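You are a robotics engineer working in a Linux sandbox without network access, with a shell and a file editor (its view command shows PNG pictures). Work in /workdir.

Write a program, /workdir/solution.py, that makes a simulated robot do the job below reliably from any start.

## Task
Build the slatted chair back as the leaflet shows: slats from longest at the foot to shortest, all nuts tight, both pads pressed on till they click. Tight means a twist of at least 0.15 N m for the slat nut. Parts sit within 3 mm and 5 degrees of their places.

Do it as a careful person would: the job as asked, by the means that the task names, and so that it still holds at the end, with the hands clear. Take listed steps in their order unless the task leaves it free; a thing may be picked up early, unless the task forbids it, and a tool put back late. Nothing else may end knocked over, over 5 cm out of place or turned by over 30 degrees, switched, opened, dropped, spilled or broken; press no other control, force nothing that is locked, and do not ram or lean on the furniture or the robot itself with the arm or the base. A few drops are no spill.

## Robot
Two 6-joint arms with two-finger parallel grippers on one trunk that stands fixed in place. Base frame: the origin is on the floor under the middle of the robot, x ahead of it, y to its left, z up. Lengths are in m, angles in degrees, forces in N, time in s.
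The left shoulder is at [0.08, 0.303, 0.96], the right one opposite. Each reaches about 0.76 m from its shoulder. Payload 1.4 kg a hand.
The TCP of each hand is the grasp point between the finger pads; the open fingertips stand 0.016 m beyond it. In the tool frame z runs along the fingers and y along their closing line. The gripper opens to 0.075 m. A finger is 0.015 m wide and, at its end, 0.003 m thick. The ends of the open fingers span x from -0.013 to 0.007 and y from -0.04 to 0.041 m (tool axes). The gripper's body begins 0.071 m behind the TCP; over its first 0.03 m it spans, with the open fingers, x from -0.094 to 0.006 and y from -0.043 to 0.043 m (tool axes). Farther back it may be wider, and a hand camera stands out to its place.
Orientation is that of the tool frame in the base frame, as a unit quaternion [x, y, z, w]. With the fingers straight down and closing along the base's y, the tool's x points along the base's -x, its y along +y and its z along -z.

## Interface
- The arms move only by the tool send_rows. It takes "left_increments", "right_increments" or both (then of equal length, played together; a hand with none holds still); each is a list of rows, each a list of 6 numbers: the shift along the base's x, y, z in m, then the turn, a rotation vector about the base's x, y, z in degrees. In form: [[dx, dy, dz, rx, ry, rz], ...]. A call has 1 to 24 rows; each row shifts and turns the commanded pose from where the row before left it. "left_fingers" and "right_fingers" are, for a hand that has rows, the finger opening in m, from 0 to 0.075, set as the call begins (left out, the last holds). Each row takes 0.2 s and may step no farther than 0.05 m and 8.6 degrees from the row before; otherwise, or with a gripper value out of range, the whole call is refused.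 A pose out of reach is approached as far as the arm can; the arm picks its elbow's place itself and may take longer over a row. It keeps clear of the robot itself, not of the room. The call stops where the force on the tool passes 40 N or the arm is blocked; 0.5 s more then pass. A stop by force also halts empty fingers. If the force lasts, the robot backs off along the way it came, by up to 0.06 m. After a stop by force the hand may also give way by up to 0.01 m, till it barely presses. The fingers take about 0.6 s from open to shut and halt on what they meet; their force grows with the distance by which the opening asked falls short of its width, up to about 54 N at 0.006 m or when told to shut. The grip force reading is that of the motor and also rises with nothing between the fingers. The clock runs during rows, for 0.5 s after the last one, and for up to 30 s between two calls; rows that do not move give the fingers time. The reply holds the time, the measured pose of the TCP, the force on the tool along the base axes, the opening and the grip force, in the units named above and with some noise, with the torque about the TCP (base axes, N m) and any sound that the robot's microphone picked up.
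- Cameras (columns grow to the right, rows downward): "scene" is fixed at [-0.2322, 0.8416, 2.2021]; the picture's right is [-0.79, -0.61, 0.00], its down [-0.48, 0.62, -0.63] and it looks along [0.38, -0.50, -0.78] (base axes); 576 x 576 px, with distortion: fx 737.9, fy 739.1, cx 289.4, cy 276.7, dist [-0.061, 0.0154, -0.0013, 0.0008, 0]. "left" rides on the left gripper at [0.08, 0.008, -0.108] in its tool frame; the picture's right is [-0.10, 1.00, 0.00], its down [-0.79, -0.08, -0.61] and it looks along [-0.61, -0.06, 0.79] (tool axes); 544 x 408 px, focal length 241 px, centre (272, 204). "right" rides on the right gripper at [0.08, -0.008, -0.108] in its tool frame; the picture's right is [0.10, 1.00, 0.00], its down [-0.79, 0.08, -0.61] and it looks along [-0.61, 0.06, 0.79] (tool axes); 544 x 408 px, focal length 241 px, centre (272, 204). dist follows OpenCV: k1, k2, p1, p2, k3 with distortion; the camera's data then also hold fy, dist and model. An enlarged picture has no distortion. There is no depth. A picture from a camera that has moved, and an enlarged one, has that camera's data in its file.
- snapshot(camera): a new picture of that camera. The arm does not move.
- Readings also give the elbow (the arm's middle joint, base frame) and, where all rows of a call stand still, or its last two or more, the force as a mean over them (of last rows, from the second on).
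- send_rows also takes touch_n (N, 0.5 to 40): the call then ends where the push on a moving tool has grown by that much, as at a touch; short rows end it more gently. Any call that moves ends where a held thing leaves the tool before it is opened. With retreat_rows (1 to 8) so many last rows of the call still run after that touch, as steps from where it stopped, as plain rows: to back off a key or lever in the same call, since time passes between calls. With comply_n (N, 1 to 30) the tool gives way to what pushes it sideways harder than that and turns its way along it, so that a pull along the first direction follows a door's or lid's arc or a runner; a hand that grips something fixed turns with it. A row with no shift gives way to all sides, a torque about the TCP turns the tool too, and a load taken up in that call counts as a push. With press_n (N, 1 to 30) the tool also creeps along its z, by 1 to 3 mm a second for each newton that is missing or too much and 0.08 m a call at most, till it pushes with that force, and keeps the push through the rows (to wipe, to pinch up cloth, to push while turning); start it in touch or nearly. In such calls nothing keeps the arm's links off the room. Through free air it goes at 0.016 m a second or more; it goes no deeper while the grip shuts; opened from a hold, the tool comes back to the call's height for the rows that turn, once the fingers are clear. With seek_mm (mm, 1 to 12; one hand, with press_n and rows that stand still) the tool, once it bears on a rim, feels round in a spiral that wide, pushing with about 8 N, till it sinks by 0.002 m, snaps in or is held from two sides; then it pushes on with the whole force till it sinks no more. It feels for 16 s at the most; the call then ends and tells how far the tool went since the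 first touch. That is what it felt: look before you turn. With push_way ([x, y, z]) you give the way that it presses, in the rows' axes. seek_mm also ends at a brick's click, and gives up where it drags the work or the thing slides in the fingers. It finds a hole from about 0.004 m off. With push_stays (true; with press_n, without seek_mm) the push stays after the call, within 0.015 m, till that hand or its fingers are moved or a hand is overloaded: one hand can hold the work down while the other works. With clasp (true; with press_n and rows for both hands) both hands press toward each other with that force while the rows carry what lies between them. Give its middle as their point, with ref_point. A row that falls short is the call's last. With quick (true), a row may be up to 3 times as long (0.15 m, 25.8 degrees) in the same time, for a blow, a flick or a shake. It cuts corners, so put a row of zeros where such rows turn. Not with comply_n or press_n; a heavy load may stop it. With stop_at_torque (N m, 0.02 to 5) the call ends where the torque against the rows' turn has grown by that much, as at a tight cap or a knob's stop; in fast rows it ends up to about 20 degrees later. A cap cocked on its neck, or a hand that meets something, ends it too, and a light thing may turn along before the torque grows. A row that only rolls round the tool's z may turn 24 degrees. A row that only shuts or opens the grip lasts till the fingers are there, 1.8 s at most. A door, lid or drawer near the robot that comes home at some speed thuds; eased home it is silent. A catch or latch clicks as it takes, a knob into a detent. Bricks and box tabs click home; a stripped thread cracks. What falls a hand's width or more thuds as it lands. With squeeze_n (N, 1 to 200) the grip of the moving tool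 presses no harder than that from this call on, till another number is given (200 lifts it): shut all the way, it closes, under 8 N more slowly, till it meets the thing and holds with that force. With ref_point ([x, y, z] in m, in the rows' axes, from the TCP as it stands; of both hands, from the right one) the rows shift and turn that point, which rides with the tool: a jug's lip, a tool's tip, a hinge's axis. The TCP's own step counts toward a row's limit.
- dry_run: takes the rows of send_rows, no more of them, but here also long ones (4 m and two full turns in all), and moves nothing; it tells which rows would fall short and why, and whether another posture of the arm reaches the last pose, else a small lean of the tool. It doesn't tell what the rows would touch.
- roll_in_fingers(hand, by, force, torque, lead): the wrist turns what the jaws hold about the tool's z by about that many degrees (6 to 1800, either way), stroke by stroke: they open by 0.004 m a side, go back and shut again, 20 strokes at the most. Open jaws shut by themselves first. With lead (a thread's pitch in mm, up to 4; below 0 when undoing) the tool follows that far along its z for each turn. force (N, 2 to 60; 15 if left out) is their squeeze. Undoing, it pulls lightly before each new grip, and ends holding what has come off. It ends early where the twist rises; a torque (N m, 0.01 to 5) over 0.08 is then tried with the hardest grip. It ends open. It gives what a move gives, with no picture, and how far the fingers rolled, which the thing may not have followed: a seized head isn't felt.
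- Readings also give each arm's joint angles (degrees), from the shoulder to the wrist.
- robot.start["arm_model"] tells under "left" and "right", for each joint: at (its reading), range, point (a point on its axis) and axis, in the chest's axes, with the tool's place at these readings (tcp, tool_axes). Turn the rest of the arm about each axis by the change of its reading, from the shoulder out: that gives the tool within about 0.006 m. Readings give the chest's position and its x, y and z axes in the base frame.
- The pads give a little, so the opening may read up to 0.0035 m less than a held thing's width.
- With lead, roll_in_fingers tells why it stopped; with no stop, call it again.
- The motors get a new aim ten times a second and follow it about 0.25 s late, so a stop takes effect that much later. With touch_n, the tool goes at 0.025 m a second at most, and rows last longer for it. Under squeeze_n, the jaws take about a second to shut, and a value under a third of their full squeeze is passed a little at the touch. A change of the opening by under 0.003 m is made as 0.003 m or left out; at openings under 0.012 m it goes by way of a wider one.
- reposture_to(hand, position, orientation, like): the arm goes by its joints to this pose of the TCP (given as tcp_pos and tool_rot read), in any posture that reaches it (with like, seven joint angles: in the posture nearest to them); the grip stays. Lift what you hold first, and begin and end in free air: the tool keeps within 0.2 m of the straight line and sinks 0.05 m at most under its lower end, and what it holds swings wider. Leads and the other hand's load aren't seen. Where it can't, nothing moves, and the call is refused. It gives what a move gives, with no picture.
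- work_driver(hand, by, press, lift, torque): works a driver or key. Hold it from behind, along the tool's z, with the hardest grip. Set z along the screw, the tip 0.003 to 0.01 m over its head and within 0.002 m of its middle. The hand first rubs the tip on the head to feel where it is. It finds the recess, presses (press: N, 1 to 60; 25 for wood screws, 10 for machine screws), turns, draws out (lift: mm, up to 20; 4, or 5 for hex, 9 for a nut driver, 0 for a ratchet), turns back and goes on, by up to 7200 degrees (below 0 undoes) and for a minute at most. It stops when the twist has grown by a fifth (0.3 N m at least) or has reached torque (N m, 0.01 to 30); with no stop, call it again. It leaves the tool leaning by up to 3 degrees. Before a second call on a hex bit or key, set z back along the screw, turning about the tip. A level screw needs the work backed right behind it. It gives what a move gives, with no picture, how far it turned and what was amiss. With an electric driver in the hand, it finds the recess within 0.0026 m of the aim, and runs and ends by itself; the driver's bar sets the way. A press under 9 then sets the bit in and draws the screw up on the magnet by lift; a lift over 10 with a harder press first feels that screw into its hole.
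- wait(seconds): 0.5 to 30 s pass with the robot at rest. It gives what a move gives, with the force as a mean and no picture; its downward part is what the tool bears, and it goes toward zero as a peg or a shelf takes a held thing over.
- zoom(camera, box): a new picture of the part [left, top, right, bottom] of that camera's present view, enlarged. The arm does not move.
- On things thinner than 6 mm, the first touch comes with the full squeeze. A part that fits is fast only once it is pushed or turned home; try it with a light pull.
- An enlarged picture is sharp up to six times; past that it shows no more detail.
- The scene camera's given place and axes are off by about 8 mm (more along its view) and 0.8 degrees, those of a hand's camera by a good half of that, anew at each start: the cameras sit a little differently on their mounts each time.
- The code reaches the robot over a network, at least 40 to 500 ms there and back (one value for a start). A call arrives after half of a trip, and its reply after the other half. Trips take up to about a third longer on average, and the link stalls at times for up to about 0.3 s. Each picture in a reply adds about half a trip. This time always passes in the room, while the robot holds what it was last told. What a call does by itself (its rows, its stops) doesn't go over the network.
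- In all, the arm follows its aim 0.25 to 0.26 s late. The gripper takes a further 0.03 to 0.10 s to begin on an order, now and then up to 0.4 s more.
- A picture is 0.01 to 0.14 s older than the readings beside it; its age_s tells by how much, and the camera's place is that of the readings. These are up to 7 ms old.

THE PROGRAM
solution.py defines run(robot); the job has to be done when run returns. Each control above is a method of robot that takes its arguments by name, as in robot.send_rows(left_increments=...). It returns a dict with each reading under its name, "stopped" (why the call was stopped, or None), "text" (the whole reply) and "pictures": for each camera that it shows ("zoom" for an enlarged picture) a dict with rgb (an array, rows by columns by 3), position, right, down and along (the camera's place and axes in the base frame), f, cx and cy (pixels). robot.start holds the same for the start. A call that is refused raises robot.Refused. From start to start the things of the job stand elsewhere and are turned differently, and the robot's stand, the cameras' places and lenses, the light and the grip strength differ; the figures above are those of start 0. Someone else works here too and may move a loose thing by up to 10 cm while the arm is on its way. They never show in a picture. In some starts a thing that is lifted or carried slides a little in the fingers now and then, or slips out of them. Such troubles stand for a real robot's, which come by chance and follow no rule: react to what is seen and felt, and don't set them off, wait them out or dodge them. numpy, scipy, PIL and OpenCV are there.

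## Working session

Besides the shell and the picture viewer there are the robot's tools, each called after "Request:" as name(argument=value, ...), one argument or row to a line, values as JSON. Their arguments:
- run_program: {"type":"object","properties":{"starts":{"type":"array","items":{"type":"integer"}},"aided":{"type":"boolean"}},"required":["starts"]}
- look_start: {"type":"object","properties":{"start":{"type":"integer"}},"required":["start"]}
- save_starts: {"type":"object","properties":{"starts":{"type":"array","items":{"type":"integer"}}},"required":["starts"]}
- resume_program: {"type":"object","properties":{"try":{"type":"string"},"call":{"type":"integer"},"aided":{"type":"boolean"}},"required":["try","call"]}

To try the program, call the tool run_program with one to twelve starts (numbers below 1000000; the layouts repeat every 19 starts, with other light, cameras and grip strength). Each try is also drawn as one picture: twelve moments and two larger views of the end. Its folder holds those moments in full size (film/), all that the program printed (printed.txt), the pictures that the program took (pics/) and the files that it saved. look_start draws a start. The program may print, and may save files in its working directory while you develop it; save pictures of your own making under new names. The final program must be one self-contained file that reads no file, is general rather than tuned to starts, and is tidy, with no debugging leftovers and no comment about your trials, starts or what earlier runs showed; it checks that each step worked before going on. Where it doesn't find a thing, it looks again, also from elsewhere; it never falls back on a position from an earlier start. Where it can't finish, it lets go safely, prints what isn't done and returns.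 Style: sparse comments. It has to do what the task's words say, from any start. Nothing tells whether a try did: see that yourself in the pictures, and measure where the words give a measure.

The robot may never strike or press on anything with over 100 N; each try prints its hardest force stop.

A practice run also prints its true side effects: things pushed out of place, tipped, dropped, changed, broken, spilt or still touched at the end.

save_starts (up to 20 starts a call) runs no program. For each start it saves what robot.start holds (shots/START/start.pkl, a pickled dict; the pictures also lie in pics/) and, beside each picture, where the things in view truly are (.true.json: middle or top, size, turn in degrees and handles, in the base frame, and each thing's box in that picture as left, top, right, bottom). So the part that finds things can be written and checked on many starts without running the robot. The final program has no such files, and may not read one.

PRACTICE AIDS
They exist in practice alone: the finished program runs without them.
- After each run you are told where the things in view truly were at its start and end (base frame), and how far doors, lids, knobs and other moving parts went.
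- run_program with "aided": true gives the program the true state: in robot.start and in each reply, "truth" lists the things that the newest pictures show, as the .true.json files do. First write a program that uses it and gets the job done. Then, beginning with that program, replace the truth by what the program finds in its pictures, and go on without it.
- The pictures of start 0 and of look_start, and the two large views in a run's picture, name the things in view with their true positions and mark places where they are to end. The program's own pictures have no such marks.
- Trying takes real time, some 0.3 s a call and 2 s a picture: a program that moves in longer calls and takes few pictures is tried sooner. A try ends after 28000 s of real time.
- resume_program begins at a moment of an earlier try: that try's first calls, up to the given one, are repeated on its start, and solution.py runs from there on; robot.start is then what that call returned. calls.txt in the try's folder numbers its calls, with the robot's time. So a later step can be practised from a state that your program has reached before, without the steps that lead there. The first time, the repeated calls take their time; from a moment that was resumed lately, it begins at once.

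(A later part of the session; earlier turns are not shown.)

```bash
cd /workdir && cat src/c_vision.py src/d_arm.py
```

```text
def ramp(x, a, b):
    return np.clip((x - a) / (b - a), 0, 1)


class View:
    """One picture, with the camera's true pose as far as it is known."""

    def __init__(self, picture, arm):
        self.rgb = np.asarray(picture['rgb']).astype(np.float32)
        self.f, self.centre = picture['f'], np.array([picture['cx'], picture['cy']]) - .5
        self.size = np.array(self.rgb.shape[1::-1])
        self.smooth = cv2.GaussianBlur(np.sqrt(self.rgb + 4), (0, 0), .8)
        self.T, self.q, self.play = arm.camera(), arm.q, arm.play
        self.cover(arm.eye, arm.width, arm.eye_doubt)

    def cover(self, eye, width, margin):
        """Mask the gripper's body and, unless margin is None, its fingers."""
        self.mask = np.zeros(self.rgb.shape[:2], np.uint8)
        for rings in finger_pieces(width) if margin is not None else []:
            outline = cv2.convexHull(self.project(move(inv(eye), np.vstack(rings) * MM)).round().astype(np.int32))
            cv2.fillConvexPoly(self.mask, outline, 1)
            cv2.polylines(self.mask, [outline], True, 1, int(2 * margin * self.f / 130 + 3))
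        self.mask[max(0, int(self.centre[1] + .33 * self.f)):] = 1

    def sort_colours(self, wood):
        """Rate each pixel against the table's colour; returns that colour as this picture shows it."""
        logs = np.log(cv2.GaussianBlur(self.rgb, (0, 0), .7) + 4)
        tint = np.dstack([logs[..., 2] - logs[..., 0], logs[..., 1] - logs[..., 0], logs[..., 1]])
        bright = tint[(self.mask == 0) & (tint[..., 2] > np.percentile(tint[..., 2], 50))]
        for width in (.2, .1):
            like = bright[(np.abs(bright[:, :2] - wood[:2]) < width).all(1)]
            if len(like) > 3000:
                wood = np.median(like, 0)
        cool, green, light = np.moveaxis(tint - wood, 2, 0)
        teal = ramp(green, .14, .22) * ramp(green - cool / 3, .05, .11) * ramp(cool - green, .45, .3) * ramp(cool - green, -.15, -.03)
        self.colour = {
            'teal': teal,
            'grey': ramp(cool, .1, .22) * ramp(green - .5 * cool, .2, .1) * ramp(cool, .75, .6) * ramp(light, -1, -.7) * (1 - teal),
            'black': ramp(light, -.6, -1.1) * ramp(cool, -.3, -.1) * ramp(green, .5, .35),
            'board': ramp(cool, -.18, -.3),
            'table': ramp(np.abs(cool), .25, .15) * ramp(green, .2, .1) * ramp(light, -1.8, -1.4)}
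        return wood

    def project(self, P):
        return self.f * P[..., :2] / np.maximum(P[..., 2:], 1e-3) + self.centre

    def free(self, uv, margin=3):
        inside = ((uv >= margin) & (uv < self.size - 1 - margin)).all(-1)
        ij = np.clip(uv, 0, self.size - 1).round().astype(int)
        return inside & (self.mask[ij[..., 1], ij[..., 0]] == 0)

    def sample(self, uv, image=None):
        uv = uv.astype(np.float32)
        return cv2.remap(self.smooth if image is None else image, uv[..., 0], uv[..., 1], cv2.INTER_LINEAR,
                         borderMode=cv2.BORDER_REPLICATE)

    def probe(self, colour, P):
        """How much the world points P have this colour, and which of them are in sight."""
        uv = self.project(move(inv(self.T), P))
        return self.sample(uv.reshape(-1, uv.shape[-2], 2), self.colour[colour]).reshape(uv.shape[:-1]), self.free(uv, 1)

    @staticmethod
    def strength(step):
        grey = step.mean(-1)
        return np.sqrt(grey ** 2 + 3 * ((step - grey[..., None]) ** 2).sum(-1))

    def steps_across(self, uv, normal, reach, keep=4):
        """The strongest steps in colour along each normal: their offsets in pixels and their strengths."""
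        line = uv[:, None] + np.arange(-reach - 1, reach + 2)[:, None] * normal[:, None]
        along = normal[:, None, ::-1] * [1, -1]
        colours = sum(self.sample(line + t * along) for t in (-1.5, 0, 1.5)) / 3
        g = self.strength(colours[:, 2:] - colours[:, :-2]) * self.free(line[:, 1:-1], 1)
        before, here, after = g[:, :-2], g[:, 1:-1], g[:, 2:]
        peak = np.where((here >= before) & (here > after) & (before > 0) & (after > 0), here, 0)
        fine = np.clip(.5 * (before - after) / np.minimum(before - 2 * here + after, -1e-6), -.5, .5)
        k = np.argsort(-peak, 1)[:, :keep]
        return k + 1 - reach + np.take_along_axis(fine, k, 1), np.take_along_axis(peak, k, 1)

    def hidden(self, P, others, grow=1):
        hidden = np.zeros(len(P), bool)
        for shape, T in others:
            hidden[~hidden] = shape.hides(move(inv(T), self.T[:3, 3]), move(inv(T), P[~hidden]), grow)
        return hidden

    def edges(self, shape, T, others=()):
        """The edge points in sight of a shape at T: their indices, pixels, normals and pixels per mm."""
        C = inv(self.T) @ T
        i = np.where(shape.visible(inv(C)[:3, 3]))[0]
        P = move(C, shape.P[i])
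        uv, scale = self.project(P), self.f * MM / np.maximum(P[:, 2], .02)
        along = self.project(P + shape.D[i] @ C[:3, :3].T * MM) - uv
        ok = self.free(uv) & (P[:, 2] > .02) & (np.linalg.norm(along, axis=1) > .2 * scale)
        ok[ok] = ~self.hidden(move(T, shape.P[i[ok]]), others)
        return i[ok], uv[ok], unit(along[ok])[:, ::-1] * [1, -1], scale[ok]


@dataclass
class Fit:
    T: np.ndarray
    information: np.ndarray
    score: float
    count: int


def fit(views, shape, T, prior, others=(), reaches=(3, 2, 1)):
    """Lay a shape's edges onto the pictures, starting from the pose T, whose covariance is prior."""
    guess, weight = T, np.linalg.inv(prior)
    for reach in reaches:
        found = []
        for view in views:
            i, uv, normal, scale = view.edges(shape, T, others)
            if len(i) > 2:
                offset, g = view.steps_across(uv, normal, int(min(60, 3 + 1.3 * reach * scale.max())))
                g = g ** 2 / (g ** 2 + .25 ** 2) * np.sqrt(g / (g.max(1, keepdims=True) + 1e-6))
                found.append((view, i, normal, (uv * normal).sum(1)[:, None] + offset, g, scale))
        if not found:
            return Fit(guess, np.zeros((6, 6)), 0, 0)
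        for width in reach * np.array([.6, .5, .4, .35, .3, .25]):
            H, b, hits = np.zeros((6, 6)), np.zeros(6), []
            for view, i, normal, target, g, scale in found:
                world = move(T, shape.P[i])
                P = move(inv(view.T), world)
                miss = target - (view.project(P) * normal).sum(1)[:, None]
                w = g * np.exp(-.5 * (miss / np.hypot(width * scale, .6)[:, None]) ** 2)
                w /= w.sum(1, keepdims=True) + .15
                G = np.c_[normal, -(normal * P[:, :2]).sum(1) / P[:, 2]] * (view.f / P[:, 2:]) @ view.T[:3, :3].T
                J = np.c_[G, np.cross(world - T[:3, 3], G)]
                trust = .25 / (np.hypot(.15 * scale, .4) ** 2 + (.3 * width * scale) ** 2)
                H += (J.T * (trust * w.sum(1))) @ J
                b += J.T @ (trust * (w * miss).sum(1))
                hits.append(w.sum(1))
            T = nudge(T, np.linalg.solve(H + weight, b - weight @ gap(T, guess)))
    hits = np.concatenate(hits)
    return Fit(T, H, float(hits.mean()), len(hits))


def slide(view, shape, poses, reach, others=()):
    """Slide each pose across the picture by up to reach mm onto the edges there; best first."""
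    found = []
    for T in poses:
        i, uv, normal, scale = view.edges(shape, T, others)
        if len(i) < 12:
            continue
        some = np.linspace(0, len(i) - 1, min(len(i), 160)).astype(int)
        scale = np.median(scale)
        pitch = max(1., .6 * scale, reach * scale / 16)
        span = int(reach * scale / pitch) + 1
        shifts = np.mgrid[-span:span + 1, -span:span + 1].reshape(2, -1).T * pitch
        uv, step = uv[some] + shifts[:, None], max(1.2, .8 * pitch) * normal[some]
        g = view.strength(view.sample(uv + step) - view.sample(uv - step)) ** 2
        score = np.where(view.free(uv, 1), g / (g + .8 ** 2), .2).mean(1)
        found.append((score.max(), pose(p=view.T[:3, :2] @ shifts[np.argmax(score)] * MM / scale) @ T))
    return [T for _, T in sorted(found, key=lambda entry: -entry[0])]


def colour_shares(view, kind, poses, others=()):
    """For each pose and each group of probes, how well the colours agree; nan where the group is out of sight."""
    poses, shares = np.array(poses), []
    for points, wanted in kind.shape.probes:
        P = points @ poses[:, :3, :3].transpose(0, 2, 1) + poses[:, None, :3, 3]
        value, seen = view.probe(kind.colour, P)
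        seen &= ~view.hidden(P.reshape(-1, 3), others).reshape(seen.shape)
        share = ((1 - np.abs(value - wanted)) * seen).sum(1) / np.maximum(seen.sum(1), 1)
        shares.append(np.where(seen.sum(1) > 1, share + .15 * (1 - wanted), np.nan))
    return np.array(shares).T


def colour_match(view, kind, T, others=(), unseen=.7):
    return np.nan_to_num(colour_shares(view, kind, [T], others), nan=unseen).min()


def centred(view, kind, T):
    """Slide a slat over its patch of colour until its hole and its ends agree."""
    ray = (T - view.T)[:3, 3]
    poses = [pose(p=ray / ray[2] * rise * MM) @ T @ turn(z=yaw) for rise in (0, 6, -6, -13, -20) for yaw in (0, -3, 3)]
    shifts = [shift(along, across) for along in range(-60, 61, 3) for across in (-8, -4, 0, 4, 8)]
    poses = np.array([U @ S for U in poses for S in shifts])
    scores = np.nan_to_num(colour_shares(view, kind, poses)).sum(1)
    best = poses[scores > scores.max() - .05]
    return best[np.argmin(np.linalg.norm(best[:, :3, 3] - np.median(best[:, :3, 3], 0), axis=1))]


def patches(view, kind, table, most):
    """Poses on the table at which a patch of the right colour and outline lies."""
    cell = 2 if kind.size[0] < 100 else 3
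    grid = np.mgrid[160:760:cell, -800:800:cell] * MM
    value, seen = view.probe(kind.colour, np.dstack([*grid, np.full(grid[0].shape, table + kind.middle * MM)]))
    value, seen = value * seen, seen.astype(np.float32)
    half = int(norm(kind.size) / 2 + 14) // cell
    x, y = np.mgrid[-half:half + 1, -half:half + 1] * cell
    scores, yaws = [], np.arange(0, min(kind.period, 180), 45 if kind.size[0] < 40 else 15 if kind.size[0] < 100 else 4)
    for yaw in yaws * DEG:
        beyond = np.maximum(np.abs(x * np.cos(yaw) + y * np.sin(yaw)) - kind.size[0] / 2,
                            np.abs(y * np.cos(yaw) - x * np.sin(yaw)) - kind.size[1] / 2)
        means = []
        for zone in (beyond < -2, (beyond > 5) & (beyond < 13)):
            kernel = zone.astype(np.float32) / zone.sum()
            means.append(cv2.filter2D(value, -1, kernel) / np.maximum(cv2.filter2D(seen, -1, kernel), .7))
        scores.append(means[0] - means[1])
    best, which, poses = np.max(scores, 0), np.argmax(scores, 0), []
    while len(poses) < most and best.max() > .25:
        i, j = np.unravel_index(np.argmax(best), best.shape)
        poses.append(pose(p=[*grid[:, i, j], table + kind.rest * MM]) @ turn(z=yaws[which[i, j]]))
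        apart = move(inv(poses[-1]), np.dstack([*grid, grid[0]]))[..., :2] / MM
        best[(np.abs(apart) < .75 * np.array(kind.size)).all(2)] = 0
    return poses


class Trouble(Exception):
    """A step did not work."""


class Chain:
    """The arm as its motors read it."""

    def __init__(self, start, hand):
        model, chest = start['arm_model'][hand], np.round(start['chest position'], 3)
        self.used = [j for j, axis in enumerate(model['axis']) if np.any(axis)]
        self.at = np.radians(model['at'])[self.used]
        self.low, self.high = np.radians(model['range'])[self.used].T
        self.point = np.array(model['point'])[self.used] + chest
        self.axis = unit(np.array(model['axis'])[self.used])
        self.tool = pose(Rotation.from_matrix(np.array(model['tool_axes']).T).as_matrix(), model['tcp'] + chest)

    def forward(self, q, jacobian=False):
        R, t, points, axes = np.eye(3), np.zeros(3), [], []
        for p, a, angle in zip(self.point, self.axis, q - self.at):
            points.append(R @ p + t)
            axes.append(R @ a)
            R = R @ rot(a * angle)
            t = points[-1] - R @ p
        T = pose(R, t) @ self.tool
        return (T, np.c_[np.cross(axes, T[:3, 3] - points), axes].T) if jacobian else T

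    def solve(self, T, q):
        for k in range(20):
            F, J = self.forward(q, True)
            e = gap(T, F)
            if np.abs(e).max() < 1e-6:
                return q
            d = J.T @ np.linalg.solve(J @ J.T + 1e-7 * np.eye(6), e)
            q = q + d * min(1, .6 / np.abs(d).max())
            if q[2] < 20 * DEG and k > 4:
                break
            q[2] = max(q[2], 20 * DEG)
        return None


class Arm:
    BASE, JOINTS, MOUNT, SLACK = (slice(k, k + 6) for k in range(0, 24, 6))
    USUAL = np.r_[np.zeros(18), np.array([.12, 0, 0, 0, .12, .12]) * DEG]
    SPREAD = np.r_[[8 * MM] * 3, [1 * DEG] * 3, [2.5 * DEG] * 6, [5 * MM] * 3, [.6 * DEG] * 3,
                   np.array([.06, .02, .02, .03, .06, .06]) * DEG]

    def __init__(self, link, name):
        self.link, self.name, self.chain = link, name, Chain(link.reply, name)
        self.side = 1 if name == 'left' else -1
        self.mount = shift(80, 8 * self.side, -108) @ turn(z=5.6 * self.side) @ turn(y=-37.74) @ turn(z=90)
        self.eye, self.eye_doubt = self.mount.copy(), 8
        self.errors, self.wood = self.USUAL.copy(), np.array([-.25, -.07, 5.])
        self.q, self.aim = self.chain.at.copy(), self.chain.at.copy()
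        self.play, self.way = np.zeros(6), np.zeros(6)
        self.bias, self.lag = np.zeros(6), np.array([.27, 1.1, .6, .55, .55, .5]) * DEG
        self.doubt = np.tile(np.diag([.3, .25]) ** 2, (6, 1, 1))
        self.kick = np.full((2, 6), .2 * DEG)
        self.held = self.grip = None
        self.astray = False
        self.read(link.reply)

    def read(self, reply):
        def value(key):
            return np.array(reply[f'{self.name}_{key}'])
        self.note(pose(Rotation.from_quat(value('tool_rot')).as_matrix(), value('tcp_pos')),
                  np.radians(value('joint angles'))[self.chain.used], .06)
        self.width = float(value('gripper_width')) / MM
        self.force = np.array(reply.get(f'{self.name}_mean force', value('ft_force')))
        self.torque = value('torque')[2]

    def note(self, T, q, trust):
        """Take the joint angles from the read pose T and the rough angles q."""
        F, J = self.chain.forward(q, True)
        W = np.repeat([.1 * MM, .05 * DEG], 3) ** -2.
        q = q + np.linalg.solve((J.T * W) @ J + np.eye(6) / (trust * DEG) ** 2, J.T @ (W * gap(T, F)))
        self.q, self.play = q, np.clip(self.play + (q - self.q) / (.12 * DEG), -1, 1)

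    def camera(self, q=None, play=None, errors=None):
        q, play = (self.q, self.play) if q is None else (q, play)
        x = self.errors if errors is None else errors
        flange = self.chain.forward(q + x[self.JOINTS] - x[self.SLACK] * play)
        return nudge(np.eye(4), x[self.BASE]) @ flange @ self.mount @ nudge(np.eye(4), x[self.MOUNT])

    def tool(self, q=None):
        return self.camera(q, self.play) @ inv(self.eye)

    def joints(self, T, near=None, margin=0):
        """The motor angles that truly put the tool at T; None if it is out of reach."""
        x, chain = self.errors, self.chain
        flange = inv(nudge(np.eye(4), x[self.BASE])) @ T @ self.eye @ inv(self.mount @ nudge(np.eye(4), x[self.MOUNT]))
        offset = x[self.JOINTS] - x[self.SLACK] * self.play
        if near is None:
            dx, dy = (flange @ shift(z=-200))[:2, 3] - chain.point[0, :2]
            swing = np.arctan2(dy, dx) / DEG
            roll = (heading(flange @ turn(y=180)) - swing + 180) % 360 - 180
            if abs(roll) > 135 or np.hypot(dx, dy) > .6:
                return None
            near = np.radians([-swing * self.side, 45, 75, 60, 90, roll * self.side])
        q = chain.solve(flange, near + offset)
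        if q is None:
            return None
        q -= offset
        x, y, z = (chain.forward(q) @ shift(-38, 0, -86))[:3, 3]
        from_trunk = norm(np.maximum([x - .11, abs(y) - .41, z - .865], 0)) / MM
        low, high = np.maximum(chain.low / DEG + 1.5, [-90, -24, 27, -90, 0, -180]), np.minimum(chain.high / DEG - 1.5, 154)
        room = np.minimum(q / DEG - low, high - q / DEG) / [1, 1, 2, 1, 1, 1]
        return q if room.min() > margin and from_trunk > 130 + 2 * margin else None

    def effort(self, T, margin):
        """How awkward it is to hold the tool at T."""
        q = self.joints(T, margin=margin) if -.48 < T[2, 0] < .3 and abs(T[2, 1]) < .35 else None
        return np.inf if q is None else (q[5] / (130 * DEG)) ** 2 + (max(0, 55 - q[2] / DEG) / 25) ** 2

    def picture(self, call, **arguments):
        pictures = self.link.ask(call, camera=self.name, **arguments)['pictures']
        picture = pictures['zoom' if call == 'zoom' else self.name]
        axes = Rotation.from_matrix(np.c_[picture['right'], picture['down'], picture['along']]).as_matrix()
        self.note(pose(axes, picture['position']) @ inv(self.mount), self.q, .3)
        return View(picture, self)

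    def snapshot(self):
        view = self.picture('snapshot')
        self.wood = view.sort_colours(self.wood)
        return view

    def zoom(self, wide, point, radius):
        P = move(inv(self.camera()), point)
        half = wide.size * np.clip(radius * MM * wide.f / max(P[2], .02) / wide.size[1], 1 / 12, 1 / 2.5)
        middle = np.clip(wide.project(P), half, wide.size - half)
        return self.picture('zoom', box=[int(v) for v in np.r_[middle - half, middle + half]])

    def look(self, point, radius):
        wide = self.snapshot()
        return [wide, self.zoom(wide, point, radius)]

    def send(self, aims, fingers=None, **options):
        frames = [self.chain.forward(q) for q in [self.aim, *aims]]
        rows = [(gap(B, A) / np.repeat([1, DEG], 3)).tolist() for A, B in itertools.pairwise(frames)]
        if fingers is not None:
            options[f'{self.name}_fingers'] = float(np.clip(fingers * MM, 0, .075))
        reply = self.link.call('send_rows', **{f'{self.name}_increments': rows}, **options)
        self.aim = np.array(aims[-1])
        if reply['stopped'] or 'out of reach' in reply['text']:
            self.aim, self.astray = self.q + self.bias * ('now the measured one' not in reply['text']), True
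            return False
        return True

    def rest(self, rows=3, **options):
        return self.send([self.aim] * rows, **options)

    def steps(self, a, b, mm):
        e = gap(self.chain.forward(b), self.chain.forward(a))
        size = max(norm(e[:3]) / MM, norm(e[3:]) / DEG * 5, np.abs(b - a).max() / DEG * 3.5)
        n = max(1, int(np.ceil(size / mm)))
        return [a + (b - a) * (k + 1) / n for k in range(n)]

    def follow(self, path, speed=38, still=3, free=True, wait=0, **options):
        """Run through the joint angles of path, aiming beyond them by as much as friction holds each joint back."""
        aims, last = [self.aim] * (1 + wait), self.q
        for q in path:
            moving = np.abs(q - last) > .03 * DEG
            self.way = np.where(moving, np.sign(q - last), self.way)
            ahead = self.bias + self.lag * self.way * np.where(moving, 1, .6)
            if np.abs(last + ahead - aims[-1]).max() > .6 * DEG:
                aims += self.steps(aims[-1], last + ahead, 38)
            aims += self.steps(aims[-1], q + ahead, speed)
            before, last = last, q
        aims = aims[1:] + aims[-1:] * still
        if not all(self.send(part, **options) for part in np.array_split(aims, (len(aims) + 23) // 24)):
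            return False
        if free and still > 1 and not self.astray:
            self.learn(before)
        return True

    def learn(self, before):
        """Update each joint's friction and sag from where it came to rest."""
        for j in np.where((self.q - before) * self.way > .1 * DEG)[0]:
            h, P = np.array([1, self.way[j]]), self.doubt[j] + np.diag([.04, .015]) ** 2
            gain = P @ h / (h @ P @ h + .2 ** 2)
            self.doubt[j] = P - np.outer(gain, h @ P)
            miss = self.aim[j] - self.q[j] - self.bias[j] - self.lag[j] * self.way[j]
            self.bias[j] += gain[0] * miss
            self.lag[j] = np.clip(self.lag[j] + gain[1] * miss, .1 * DEG, 3 * DEG)

    def reset(self):
        """Give the robot a known aim again; only in free air."""
        aim, like = self.q + self.bias, np.zeros(7)
        T, like[self.chain.used] = self.chain.forward(aim), aim / DEG
        self.link.call('reposture_to', hand=self.name, position=T[:3, 3].tolist(), like=like.tolist(),
                       orientation=Rotation.from_matrix(T[:3, :3]).as_quat().tolist())
        self.aim, self.astray = aim, False

    def line(self, start, T):
        """Joint angles along the straight line from the angles start to the pose T."""
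        end = self.joints(T)
        if end is None:
            raise Trouble(f'the {self.name} hand does not reach')
        first, path = self.tool(start), []
        n = int(max(norm(T[:3, 3] - first[:3, 3]) / .075, np.abs(end - start).max() / (21 * DEG))) + 1
        for t in np.arange(1, n) / n:
            q = start + t * (end - start)
            straight = self.joints(pose(self.tool(q)[:3, :3], first[:3, 3] + t * (T - first)[:3, 3]), q)
            path.append(q if straight is None else straight)
        return path + [end]

    def go(self, *poses, **options):
        path = [self.q]
        for T in poses:
            path += self.line(path[-1], T)
        return self.follow(path[1:], **options)

    def jacobian(self, grip):
        here = self.tool() @ grip
        return np.array([gap(self.tool(self.q + 1e-3 * d) @ grip, here) for d in np.eye(6)]).T / 1e-3

    def pulse(self, step):
        """Turn joints by less than friction allows in a steady move, with a brief pull."""
        way, before, centre = np.sign(step), self.q, self.q + self.bias
        j = (way > 0).astype(int), np.arange(6)
        self.way = np.zeros(6)
        self.send([centre + way * (self.lag + self.kick[j]) + 2.5 * step, centre])
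        self.kick[j] += np.clip(way * (step - self.q + before), -.15 * DEG, .2 * DEG)

    def land(self, T, grip, beyond=3):
        """Aim with the wrist, then lower the point grip of the tool through T with the shoulder alone."""
        for tolerance in np.linspace(.22, .5, 10):
            e, J = gap(T, self.tool() @ grip), self.jacobian(grip)
            miss, step = e - J[:, 1] * e[2] / J[2, 1], np.zeros(6)
            square = abs(miss[5]) < .9 * DEG
            if square and norm(miss[:2]) < tolerance * MM:
                break
            axes, joints = ([0, 1, 2], [1, 3, 4]) if square else ([0, 1, 2, 5], [1, 3, 4, 5])
            step[joints] = np.linalg.solve(J[np.ix_(axes, joints)], e[axes])
            step[1] = 0
            self.pulse(np.clip(step, -.8 * DEG, .8 * DEG) * (np.abs(step) > .04 * DEG))
        self.way = np.zeros(6)
        self.follow([self.q + np.eye(6)[1] * (e[2] - beyond * MM) / J[2, 1]], speed=2.5, still=2, free=False)

    def press(self, newtons, until_click=False):
        """Push straight down, harder and harder, until the hand bears with this force."""
        while self.force[2] < newtons and not (until_click and self.link.clicks):
            deeper = self.joints(shift(z=-np.clip(newtons - self.force[2], 4, 9)) @ self.tool(self.aim), self.aim)
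            if deeper is None or (self.tool() - self.tool(deeper))[2, 3] > .12:
                return
            if not self.send(self.steps(self.aim, deeper, 4.6) + [deeper] * 2):
                raise Trouble(f'the {self.name} arm was stopped while it pressed')


class Link:
    def __init__(self, robot):
        self.robot, self.reply, self.clicks = robot, robot.start, 0
        self.arms = [Arm(self, name) for name in ('left', 'right')]

    def ask(self, name, **arguments):
        try:
            reply = getattr(self.robot, name)(**arguments)
        except self.robot.Refused as refusal:
            raise Trouble(f'the robot refused: {refusal}') from refusal
        self.clicks += len(re.findall('heard:.*(snap|click)', reply['text']))
        return reply

    def call(self, name, **arguments):
        self.reply = self.ask(name, **arguments)
        for arm in self.arms:
            arm.read(self.reply)
        return self.reply
```

```bash
cd /workdir && cat src/e_parts.py src/f_job.py
```

```text
@dataclass(eq=False)
class Kind:
    """Lengths in mm: middle and rest are the usual heights of its outline and its bottom above the table."""
    name: str
    shape: Shape
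    colour: str
    size: tuple
    middle: float
    rest: float
    period: int
    squeeze: float = 200
    yaws: tuple = (0, 180)
    tilts: tuple = (0,)
    leans: tuple = (0,)
    tips: tuple = (2.5,)

    def width(self, grip):
        return self.size[int(abs(grip[1, 0]) < .7)]

    def grips(self):
        """The ways to take it: its pose in the tool frame before and after the fingers shut, and a cost."""
        for yaw, tilt, lean, tips in itertools.product(self.yaws, self.tilts, self.leans, self.tips):
            height = tips + 6 * np.sin(abs(tilt) * DEG)
            before = shift(z=height + 33 * np.sin(abs(lean) * DEG)) @ down(yaw, tilt, lean) @ shift(z=-16)
            after = shift(z=height) @ down(yaw, tilt) @ shift(z=-16)
            yield inv(before), inv(after), (tilt / 25) ** 2 + abs(lean) / 4 + (tips - self.tips[0]) / 4


SPINE = Kind('spine', spine_shape(), 'grey', (363, 56), 14, 0, 360, tilts=(0, 10, 20), leans=(0, -5, 5), tips=(4,))
BUFFER = Kind('buffer', buffer_shape(), 'black', (36, 32), 11, 3, 180, 20, (0, 90, 180, 270), (0, 10, 20))
NUT = Kind('nut', nut_shape(), 'grey', (25, 25), 24, 13, 45, 30, range(0, 360, 45), leans=(0, -5, 5), tips=(3.5,))
PAD = Kind('pad', pad_shape(), 'black', (74, 52), 27, 9, 180, 30, tilts=(0, 10, 20), leans=range(-15, 16, 3), tips=(3,))
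SLATS = [Kind(f'{name} slat', slat_shape(length, keys), 'teal', (length, 40), 32, 21, 180,
              tilts=(0, 8, 15, 20, 25), tips=(-4, .7))
         for name, length, keys in (('extra long', 320, (-KEY_AT, KEY_AT)), ('long', 284, ()), ('medium', 248, ()),
                                    ('short', 212, ()))]


@dataclass(eq=False)
class Step:
    """One part and its seat on the spine, or on the part of the step base.

    The part meets its post travel mm above the seat and, until it is fastened, stands proud mm above it.
    rests are places on the spine where it can wait for a new grip.
    """
    name: str
    kind: Kind
    seat: np.ndarray
    travel: float
    rests: list
    proud: float = 0
    base: 'Step' = None


def leaflet():
    slat, nut, pad = BAR_TOP + BUFFER_HEIGHT, BAR_TOP + BUFFER_HEIGHT + SLAT_HEIGHT + 1, KEY_FOOT + 1

    def on_slats(out, rise):
        incline = (bow(out + 20) - bow(out - 20)) / 40 / DEG
        return [shift(x, 0, slat + SLAT_HEIGHT) @ turn(z=90 * way) @ shift(out, 0, rise) @ turn(y=-incline)
                for x in POSTS[1:] for way in (-1, 1)]
    on_bar = [shift(x + 40, 0, BAR_TOP) @ turn(z=yaw) for x in POSTS[:3] for yaw in (0, 90)]
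    on_foot = [shift(-161, 0, FOOT_TOP) @ turn(z=90)]
    buffers = [Step(f'buffer {k + 1}', BUFFER, shift(x, 0, BAR_TOP), POST_TOP - BAR_TOP, on_bar) for k, x in enumerate(POSTS)]
    slats = [Step(kind.name, kind, shift(x, 0, slat) @ turn(z=90), POST_TOP - slat, on_foot) for kind, x in zip(SLATS, POSTS)]
    nuts = [Step(f'nut {k + 1}', NUT, shift(x, 0, nut), STUD_TOP - nut, on_slats(36, .2), 6) for k, x in enumerate(POSTS)]
    pads = [Step(f'pad {k + 1}', PAD, shift(x, 0, pad), KEY_TOP - pad, on_slats(57, 2.8), 2, slats[0])
            for k, x in enumerate((KEY_AT, -KEY_AT))]
    return buffers + slats + nuts + pads


def recognise(views, kind, T, reach, others=(), fresh=False):
    """The best fit of a part within about reach mm of T, or None; fresh if T comes from its colour alone."""
    long = kind.size[0] > 100
    height, tilt = (8, 2 if long else 8) if fresh else (4, 1 if long else 4)
    prior = spread(np.eye(3), np.array([reach, reach, height]), np.array([tilt, tilt, 10]))
    yaws = range(0, kind.period, 15) if kind is NUT or (fresh and not long) else (-2, 0, 2) if fresh else (0,)
    guesses = [T] + slide(views[not long], kind.shape, [T @ turn(z=yaw) for yaw in yaws], reach, others)[:3]
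    fits = [fit(views, kind.shape, guess, prior, others, (5, 3, 1.5, 1)) for guess in guesses]
    fits = [f for f in fits if f.count > 30 and f.score > (.52 if fresh else .6)
            and colour_match(views[0], kind, f.T, others, .7 * (not fresh)) > .6]
    if not fits:
        return None
    best = max(fits, key=lambda f: f.score)
    ray = (best.T - views[0].T)[:3, 3]
    flat = pose(p=ray / ray[2] * (T - best.T)[2, 3]) @ level(best.T)
    flat = fit(views, kind.shape, flat, spread(np.eye(3), np.array([reach, reach, 3]), np.array([.4, .4, 10])), others)
    return flat if flat.score > best.score - .025 else best


def find_spine(view, table):
    """The spine, wholly in sight anywhere in a wide picture, however wrong the camera's pose still is."""
    (inside, _), (outside, _) = SPINE.shape.probes

    def share(colour, points, poses):
        return np.prod(view.probe(colour, np.array([move(T, points) for T in poses])), 0).mean(1)
    guesses = [pose(p=(patch - view.T)[:3, 3] * far) @ patch @ shift(along, across) @ turn(z=yaw + end)
               for patch in patches(view, SPINE, table, 3) for far in np.arange(-.25, .16, .05)
               for along in range(-75, 76, 15) for across in (-10, 0, 10) for yaw in (-4, 0, 4) for end in (0, 180)]
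    if not guesses:
        return None
    scores = share('grey', inside, guesses) + share('table', outside, guesses)
    fits = [fit([view], SPINE.shape, guess, spread(np.eye(3), 20, 5), (), (10, 6, 4, 2, 1))
            for guess in slide(view, SPINE.shape, [guesses[k] for k in np.argsort(-scores)[:20]], 15)[:6]]
    fits = [f for f in fits if f.score > .55 and share('grey', inside, [f.T]) > .7
            and share('table', outside, [f.T]) > .55]
    return max(fits, key=lambda f: f.score, default=None)


class Calibration:
    """Finds the true kinematics of both arms, and the spine, from views of the spine."""

    def __init__(self, arms, spine):
        self.arms, self.spine, self.sights = arms, level(spine), []
        self.covariance = np.diag(np.r_[Arm.SPREAD, Arm.SPREAD, [.03] * 3, .1] ** 2)

    def add(self, arm, view, found):
        noise = np.linalg.inv(found.information + np.eye(6)) + spread(np.eye(3), .5, .12)
        weight = np.linalg.cholesky(np.linalg.inv(noise)).T
        self.sights.append((arm, view.q, view.play, inv(view.T) @ found.T, weight))

    def jacobian(self, arm, q, play, seen):
        """How the spine's place as seen, less its true place, changes with each unknown."""
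        here, J, first = arm.camera(q, play) @ seen, np.zeros((6, 52)), 24 * self.arms.index(arm)
        for k, d in enumerate(np.eye(24) * 1e-5):
            J[:, first + k] = gap(arm.camera(q, play, arm.errors + d) @ seen, here) / 1e-5
        J[[0, 1, 2, 5], range(48, 52)] = -1
        return gap(here, self.spine), J

    def solve(self, rounds):
        """Returns how far each view is off, in standard deviations."""
        prior = np.r_[Arm.SPREAD, Arm.SPREAD, [1] * 4] ** -2.
        for _ in range(rounds):
            H = np.diag(prior)
            b = prior * np.r_[np.ravel([Arm.USUAL - arm.errors for arm in self.arms]), np.zeros(4)]
            terms = [(weight @ e, weight @ J) for *sight, weight in self.sights for e, J in [self.jacobian(*sight)]]
            trust = np.ones(len(terms))
            for _ in range(5):
                self.covariance = np.linalg.inv(H + sum(t * J.T @ J for t, (_, J) in zip(trust, terms)))
                step = self.covariance @ (b - sum(t * J.T @ e for t, (e, J) in zip(trust, terms)))
                off = np.array([norm(e + J @ step) for e, J in terms])
                trust = 1 / (1 + (off / 4) ** 4)
            for k, arm in enumerate(self.arms):
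                arm.errors = arm.errors + step[24 * k:24 * k + 24]
            self.spine = nudge(self.spine, np.r_[step[48:51], 0, 0, step[51]])
        return off

    def doubt(self, arm, q):
        """Covariance of where the spine will be seen from the joint angles q."""
        _, J = self.jacobian(arm, q, arm.play, inv(arm.camera(q, arm.play)) @ self.spine)
        return J @ self.covariance @ J.T


def fit_fingers(arm, views):
    """Find the fingers in pictures that were all taken at the present opening."""
    eye = arm.mount @ nudge(np.eye(4), np.r_[0, 0, 0, arm.errors[Arm.MOUNT][3:]])
    for view in views:
        view.T = eye
        view.cover(eye, arm.width, None)
    shape, prior = fingers_shape(arm.width), spread(np.eye(3), 6, .3)
    guesses = slide(views[0], shape, [shift(*d * np.array([.6, 0, -.8])) for d in (-10, -5, 0, 5, 10)], 14)[:2]
    found = max((fit(views, shape, guess, prior, (), (4, 2, 1)) for guess in guesses), key=lambda f: f.score)
    if found.score < .5:
        raise Trouble(f'the {arm.name} camera does not show its fingers')
    arm.eye, arm.eye_doubt = inv(found.T) @ eye, 1




CLEAR = 68


def outline(T, length, width):
    return move(T, ring(length, width, 1, 10, n=2) * MM)


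class Bench:
    """Moves the hands over the table and keeps track of what stands on it."""

    def __init__(self, robot):
        self.link = Link(robot)
        self.arms = self.left, self.right = self.link.arms
        self.spine, self.origin, self.table, self.fitted, self.lost = None, None, .74, {}, False

    def things(self, but=None):
        """The spine and what is on it, as shapes with their poses."""
        parts = [(step.kind.shape, self.spine @ T) for step, T in self.fitted.items() if step is not but]
        return [(SPINE.shape, self.spine)] + parts

    def raised(self, arm, T):
        """The tool pose T at a height where the hand and its load pass over everything, drawn in if need be."""
        lowest = (T @ shift(z=16))[2, 3] - 3 * MM
        if arm.held:
            lowest = min(lowest, (T @ arm.grip)[2, 3])
        clear = CLEAR + 26 * any(step.kind is PAD for step in self.fitted)
        T = pose(p=UP * max(0, self.table + clear * MM - lowest)) @ T
        inward = unit(np.r_[arm.chain.point[0, :2] - T[:2, 3], 0])
        return next((U for d in range(0, 80, 4) if arm.joints(U := pose(p=inward * d * MM) @ T) is not None), T)

    def go(self, arm, *poses, **options):
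        arrived = arm.go(*poses, **options)
        if arm.held and arm.width < arm.held.size[1] - 8:
            name, arm.held = arm.held.name, None
            raise Trouble(f'the {name} slipped out of the {arm.name} hand')
        if not arrived:
            raise Trouble(f'the {arm.name} arm was stopped on its way')

    def rise(self, arm, still=0, **options):
        here = arm.tool()
        high, halfway = self.raised(arm, here), shift(z=18) @ here
        if high[2, 3] > here[2, 3] + 6 * MM:
            poses = [halfway, high] if high[2, 3] > halfway[2, 3] and arm.joints(halfway) is not None else [high]
            self.go(arm, *poses, still=still, **options)
        if arm.astray:
            arm.reset()

    def travel(self, arm, T, still=5, **options):
        other = self.arms[arm is self.left]
        if norm((other.tool() - T)[:2, 3]) < .36 or other.tool()[1, 3] * other.side < .22:
            self.park(other)
        self.rise(arm)
        self.go(arm, self.raised(arm, T), still=still, **options)

    def park(self, arm):
        self.rise(arm)
        self.go(arm, pose(p=[.22, .58 * arm.side, np.clip(arm.tool()[2, 3], .88, .93)]) @ down(50 * arm.side), still=0)

    def look_over(self, arm, points, **options):
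        """A wide picture, from high up, that has the points clear of the fingers as far as can be."""
        choices, middle = [], points.mean(0)
        for yaw, tilt, lean, back in itertools.product(range(-90, 91, 45), (0, 10, 20), (-8, 0, 8), (0, .04, .08, .14)):
            R = down(yaw, tilt, lean)
            eye = R @ arm.eye
            ray = eye[:3, :3] @ [0, -.42, 1]
            p = middle - eye[:3, 3] + ray * (self.table + .17 + eye[2, 3] - middle[2]) / ray[2]
            T = pose(p=p + back * unit(np.r_[arm.chain.point[0, :2] - p[:2], 0])) @ R
            P = move(inv(T @ arm.eye), points)
            worst = np.maximum(np.abs(P[:, 0]) / P[:, 2], np.abs(P[:, 1] / P[:, 2] + .44) / .34).max()
            choices.append((max(worst, .85) + abs(yaw) / 900 + abs(lean) / 200 + tilt / 400 + back, T))
        for _, T in sorted(choices, key=lambda choice: choice[0]):
            if T[0, 3] > .2 and arm.joints(T, margin=4) is not None:
                self.travel(arm, T, **options)
                return arm.snapshot()
        raise Trouble(f'the {arm.name} camera has no view of that place')

    def search_spine(self, arm, **options):
        spots = [(.41, 0), (.48, .04), (.34, .04), (.41, -.1), (.41, .12), (.54, 0), (.27, 0)]
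        places = [self.spine] * (self.spine is not None) + [pose(p=[*spot, self.table]) @ turn(z=90) for spot in spots]
        for place in places:
            view = self.look_over(arm, outline(place, 400, 130), **options)
            if found := find_spine(view, self.table):
                return view, found
        raise Trouble('the spine is not to be seen')

    def calibrate(self):
        self.park(self.left)
        self.park(self.right)
        calibration = None
        for arm in self.arms:
            arm.errors = Arm.USUAL.copy()
            view, found = self.search_spine(arm, fingers=40)
            calibration = calibration or Calibration(self.arms, found.T)
            calibration.add(arm, view, found)
            calibration.solve(3)
            self.spine, self.table = calibration.spine, calibration.spine[2, 3]
            views, candidates = [], self.viewpoints(arm)
            for _ in range(14):
                doubts = [calibration.doubt(arm, q) for q in candidates]
                k = int(np.argmax([np.linalg.slogdet(P + spread(np.eye(3), .5, .12))[1] for P in doubts]))
                self.go(arm, arm.tool(candidates.pop(k)), still=5)
                view, P = arm.snapshot(), doubts[k] + spread(np.eye(3), 1, .3)
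                views.append(view)
                guess = slide(view, SPINE.shape, [calibration.spine], min(30, 3 * np.trace(P[:3, :3]) ** .5 / MM))
                found = fit([view], SPINE.shape, (guess or [calibration.spine])[0], 4 * P, (), (8, 5, 3, 2, 1))
                if found.score < .62:
                    found = find_spine(view, self.table)
                if found:
                    calibration.add(arm, view, found)
                    off = calibration.solve(2)
                if sum(sight[0] is arm for sight in calibration.sights) > 10:
                    break
            fit_fingers(arm, [arm.zoom(view, (arm.tool() @ shift(z=4))[:3, 3], 30)] + views)
        self.spine, self.table = calibration.spine, calibration.spine[2, 3]
        if len(off) < 16 or np.mean(off > 5) > .2:
            raise Trouble('the views of the spine do not agree')
        self.origin = self.spine[:2, 3].copy()

    def viewpoints(self, arm):
        """Joint angles of many different poses from which the camera sees most of the spine."""
        random, found = np.random.default_rng(1), []
        landmarks = move(self.spine, np.c_[np.r_[POSTS, -160], np.zeros(5), np.full(5, 20)] * MM)
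        for _ in range(4000):
            offset = random.uniform([-.2, -.12, .115], [.02, .3, .19]) * [1, arm.side, 1]
            T = pose(p=self.spine[:3, 3] + offset) @ down(*random.uniform([-110, -12, -10], [110, 28, 10]))
            P = move(inv(T @ arm.eye), landmarks)
            in_sight = (np.abs(P[:, 0]) < P[:, 2]) & (P[:, 1] > -.72 * P[:, 2]) & (P[:, 1] < 0)
            if in_sight.sum() > 3 and T[0, 3] > .22 and (q := arm.joints(T, margin=4)) is not None:
                found.append(q)
            if len(found) == 50:
                break
        return found

    def see_spine(self, arm, views, reach=4, loose=()):
        """Take the spine's pose afresh from these pictures."""
        others = self.things()[1:] + list(loose) + ([(arm.held.shape, arm.tool() @ arm.grip)] if arm.held else [])
        flat = pose(p=[*self.spine[:2, 3], self.table]) @ turn(z=heading(self.spine))
        for reach in (reach, 30):
            guesses = [flat] if reach < 5 else slide(views[0], SPINE.shape, [flat @ turn(z=a) for a in range(-9, 10, 3)], reach, others)
            prior = spread(np.eye(3), np.array([reach, reach, 2]), np.array([.4, .4, reach / 4]))
            for guess in guesses[:3]:
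                guess = pose(p=[*guess[:2, 3], self.table]) @ turn(z=heading(guess))
                found = fit(views, SPINE.shape, guess, prior, others, (5, 3, 1.5, 1))
                if found.score > .55 and found.count > 80:
                    self.spine = found.T
                    return
        self.lost = True
        raise Trouble('the spine is not where it was')

    def see_grip(self, arm, views):
        """Take the held part's pose in the fingers afresh from these pictures."""
        kind, tool = arm.held, arm.tool()
        views = views if kind in SLATS else views[-1:]
        prior = spread(tool, np.array([4, .8, 4]), np.array([2, 8, 10 if kind is NUT else 1.5]))
        fits = []
        for reach, swings in ((8, (0,)), (22, range(-36, 37, 6))):
            guesses = [tool @ turn(y=swing) @ arm.grip @ turn(z=yaw) for swing in swings
                       for yaw in ((0, -15, 15) if kind is NUT else (0,))]
            guesses = guesses[:3] + slide(views[-1], kind.shape, guesses, reach)[:reach // 5]
            fits += [fit(views, kind.shape, guess, prior, self.things(), (4, 2.5, 1.5, 1)) for guess in guesses]
            found = max(fits, key=lambda f: f.score)
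            if found.score > .68:
                break
        if found.score < .5:
            raise Trouble(f'the {kind.name} is not to be seen in the {arm.name} hand')
        spin = round(heading(inv(found.T) @ tool @ arm.grip) / kind.period) * kind.period
        arm.grip = inv(tool) @ found.T @ turn(z=spin)
```

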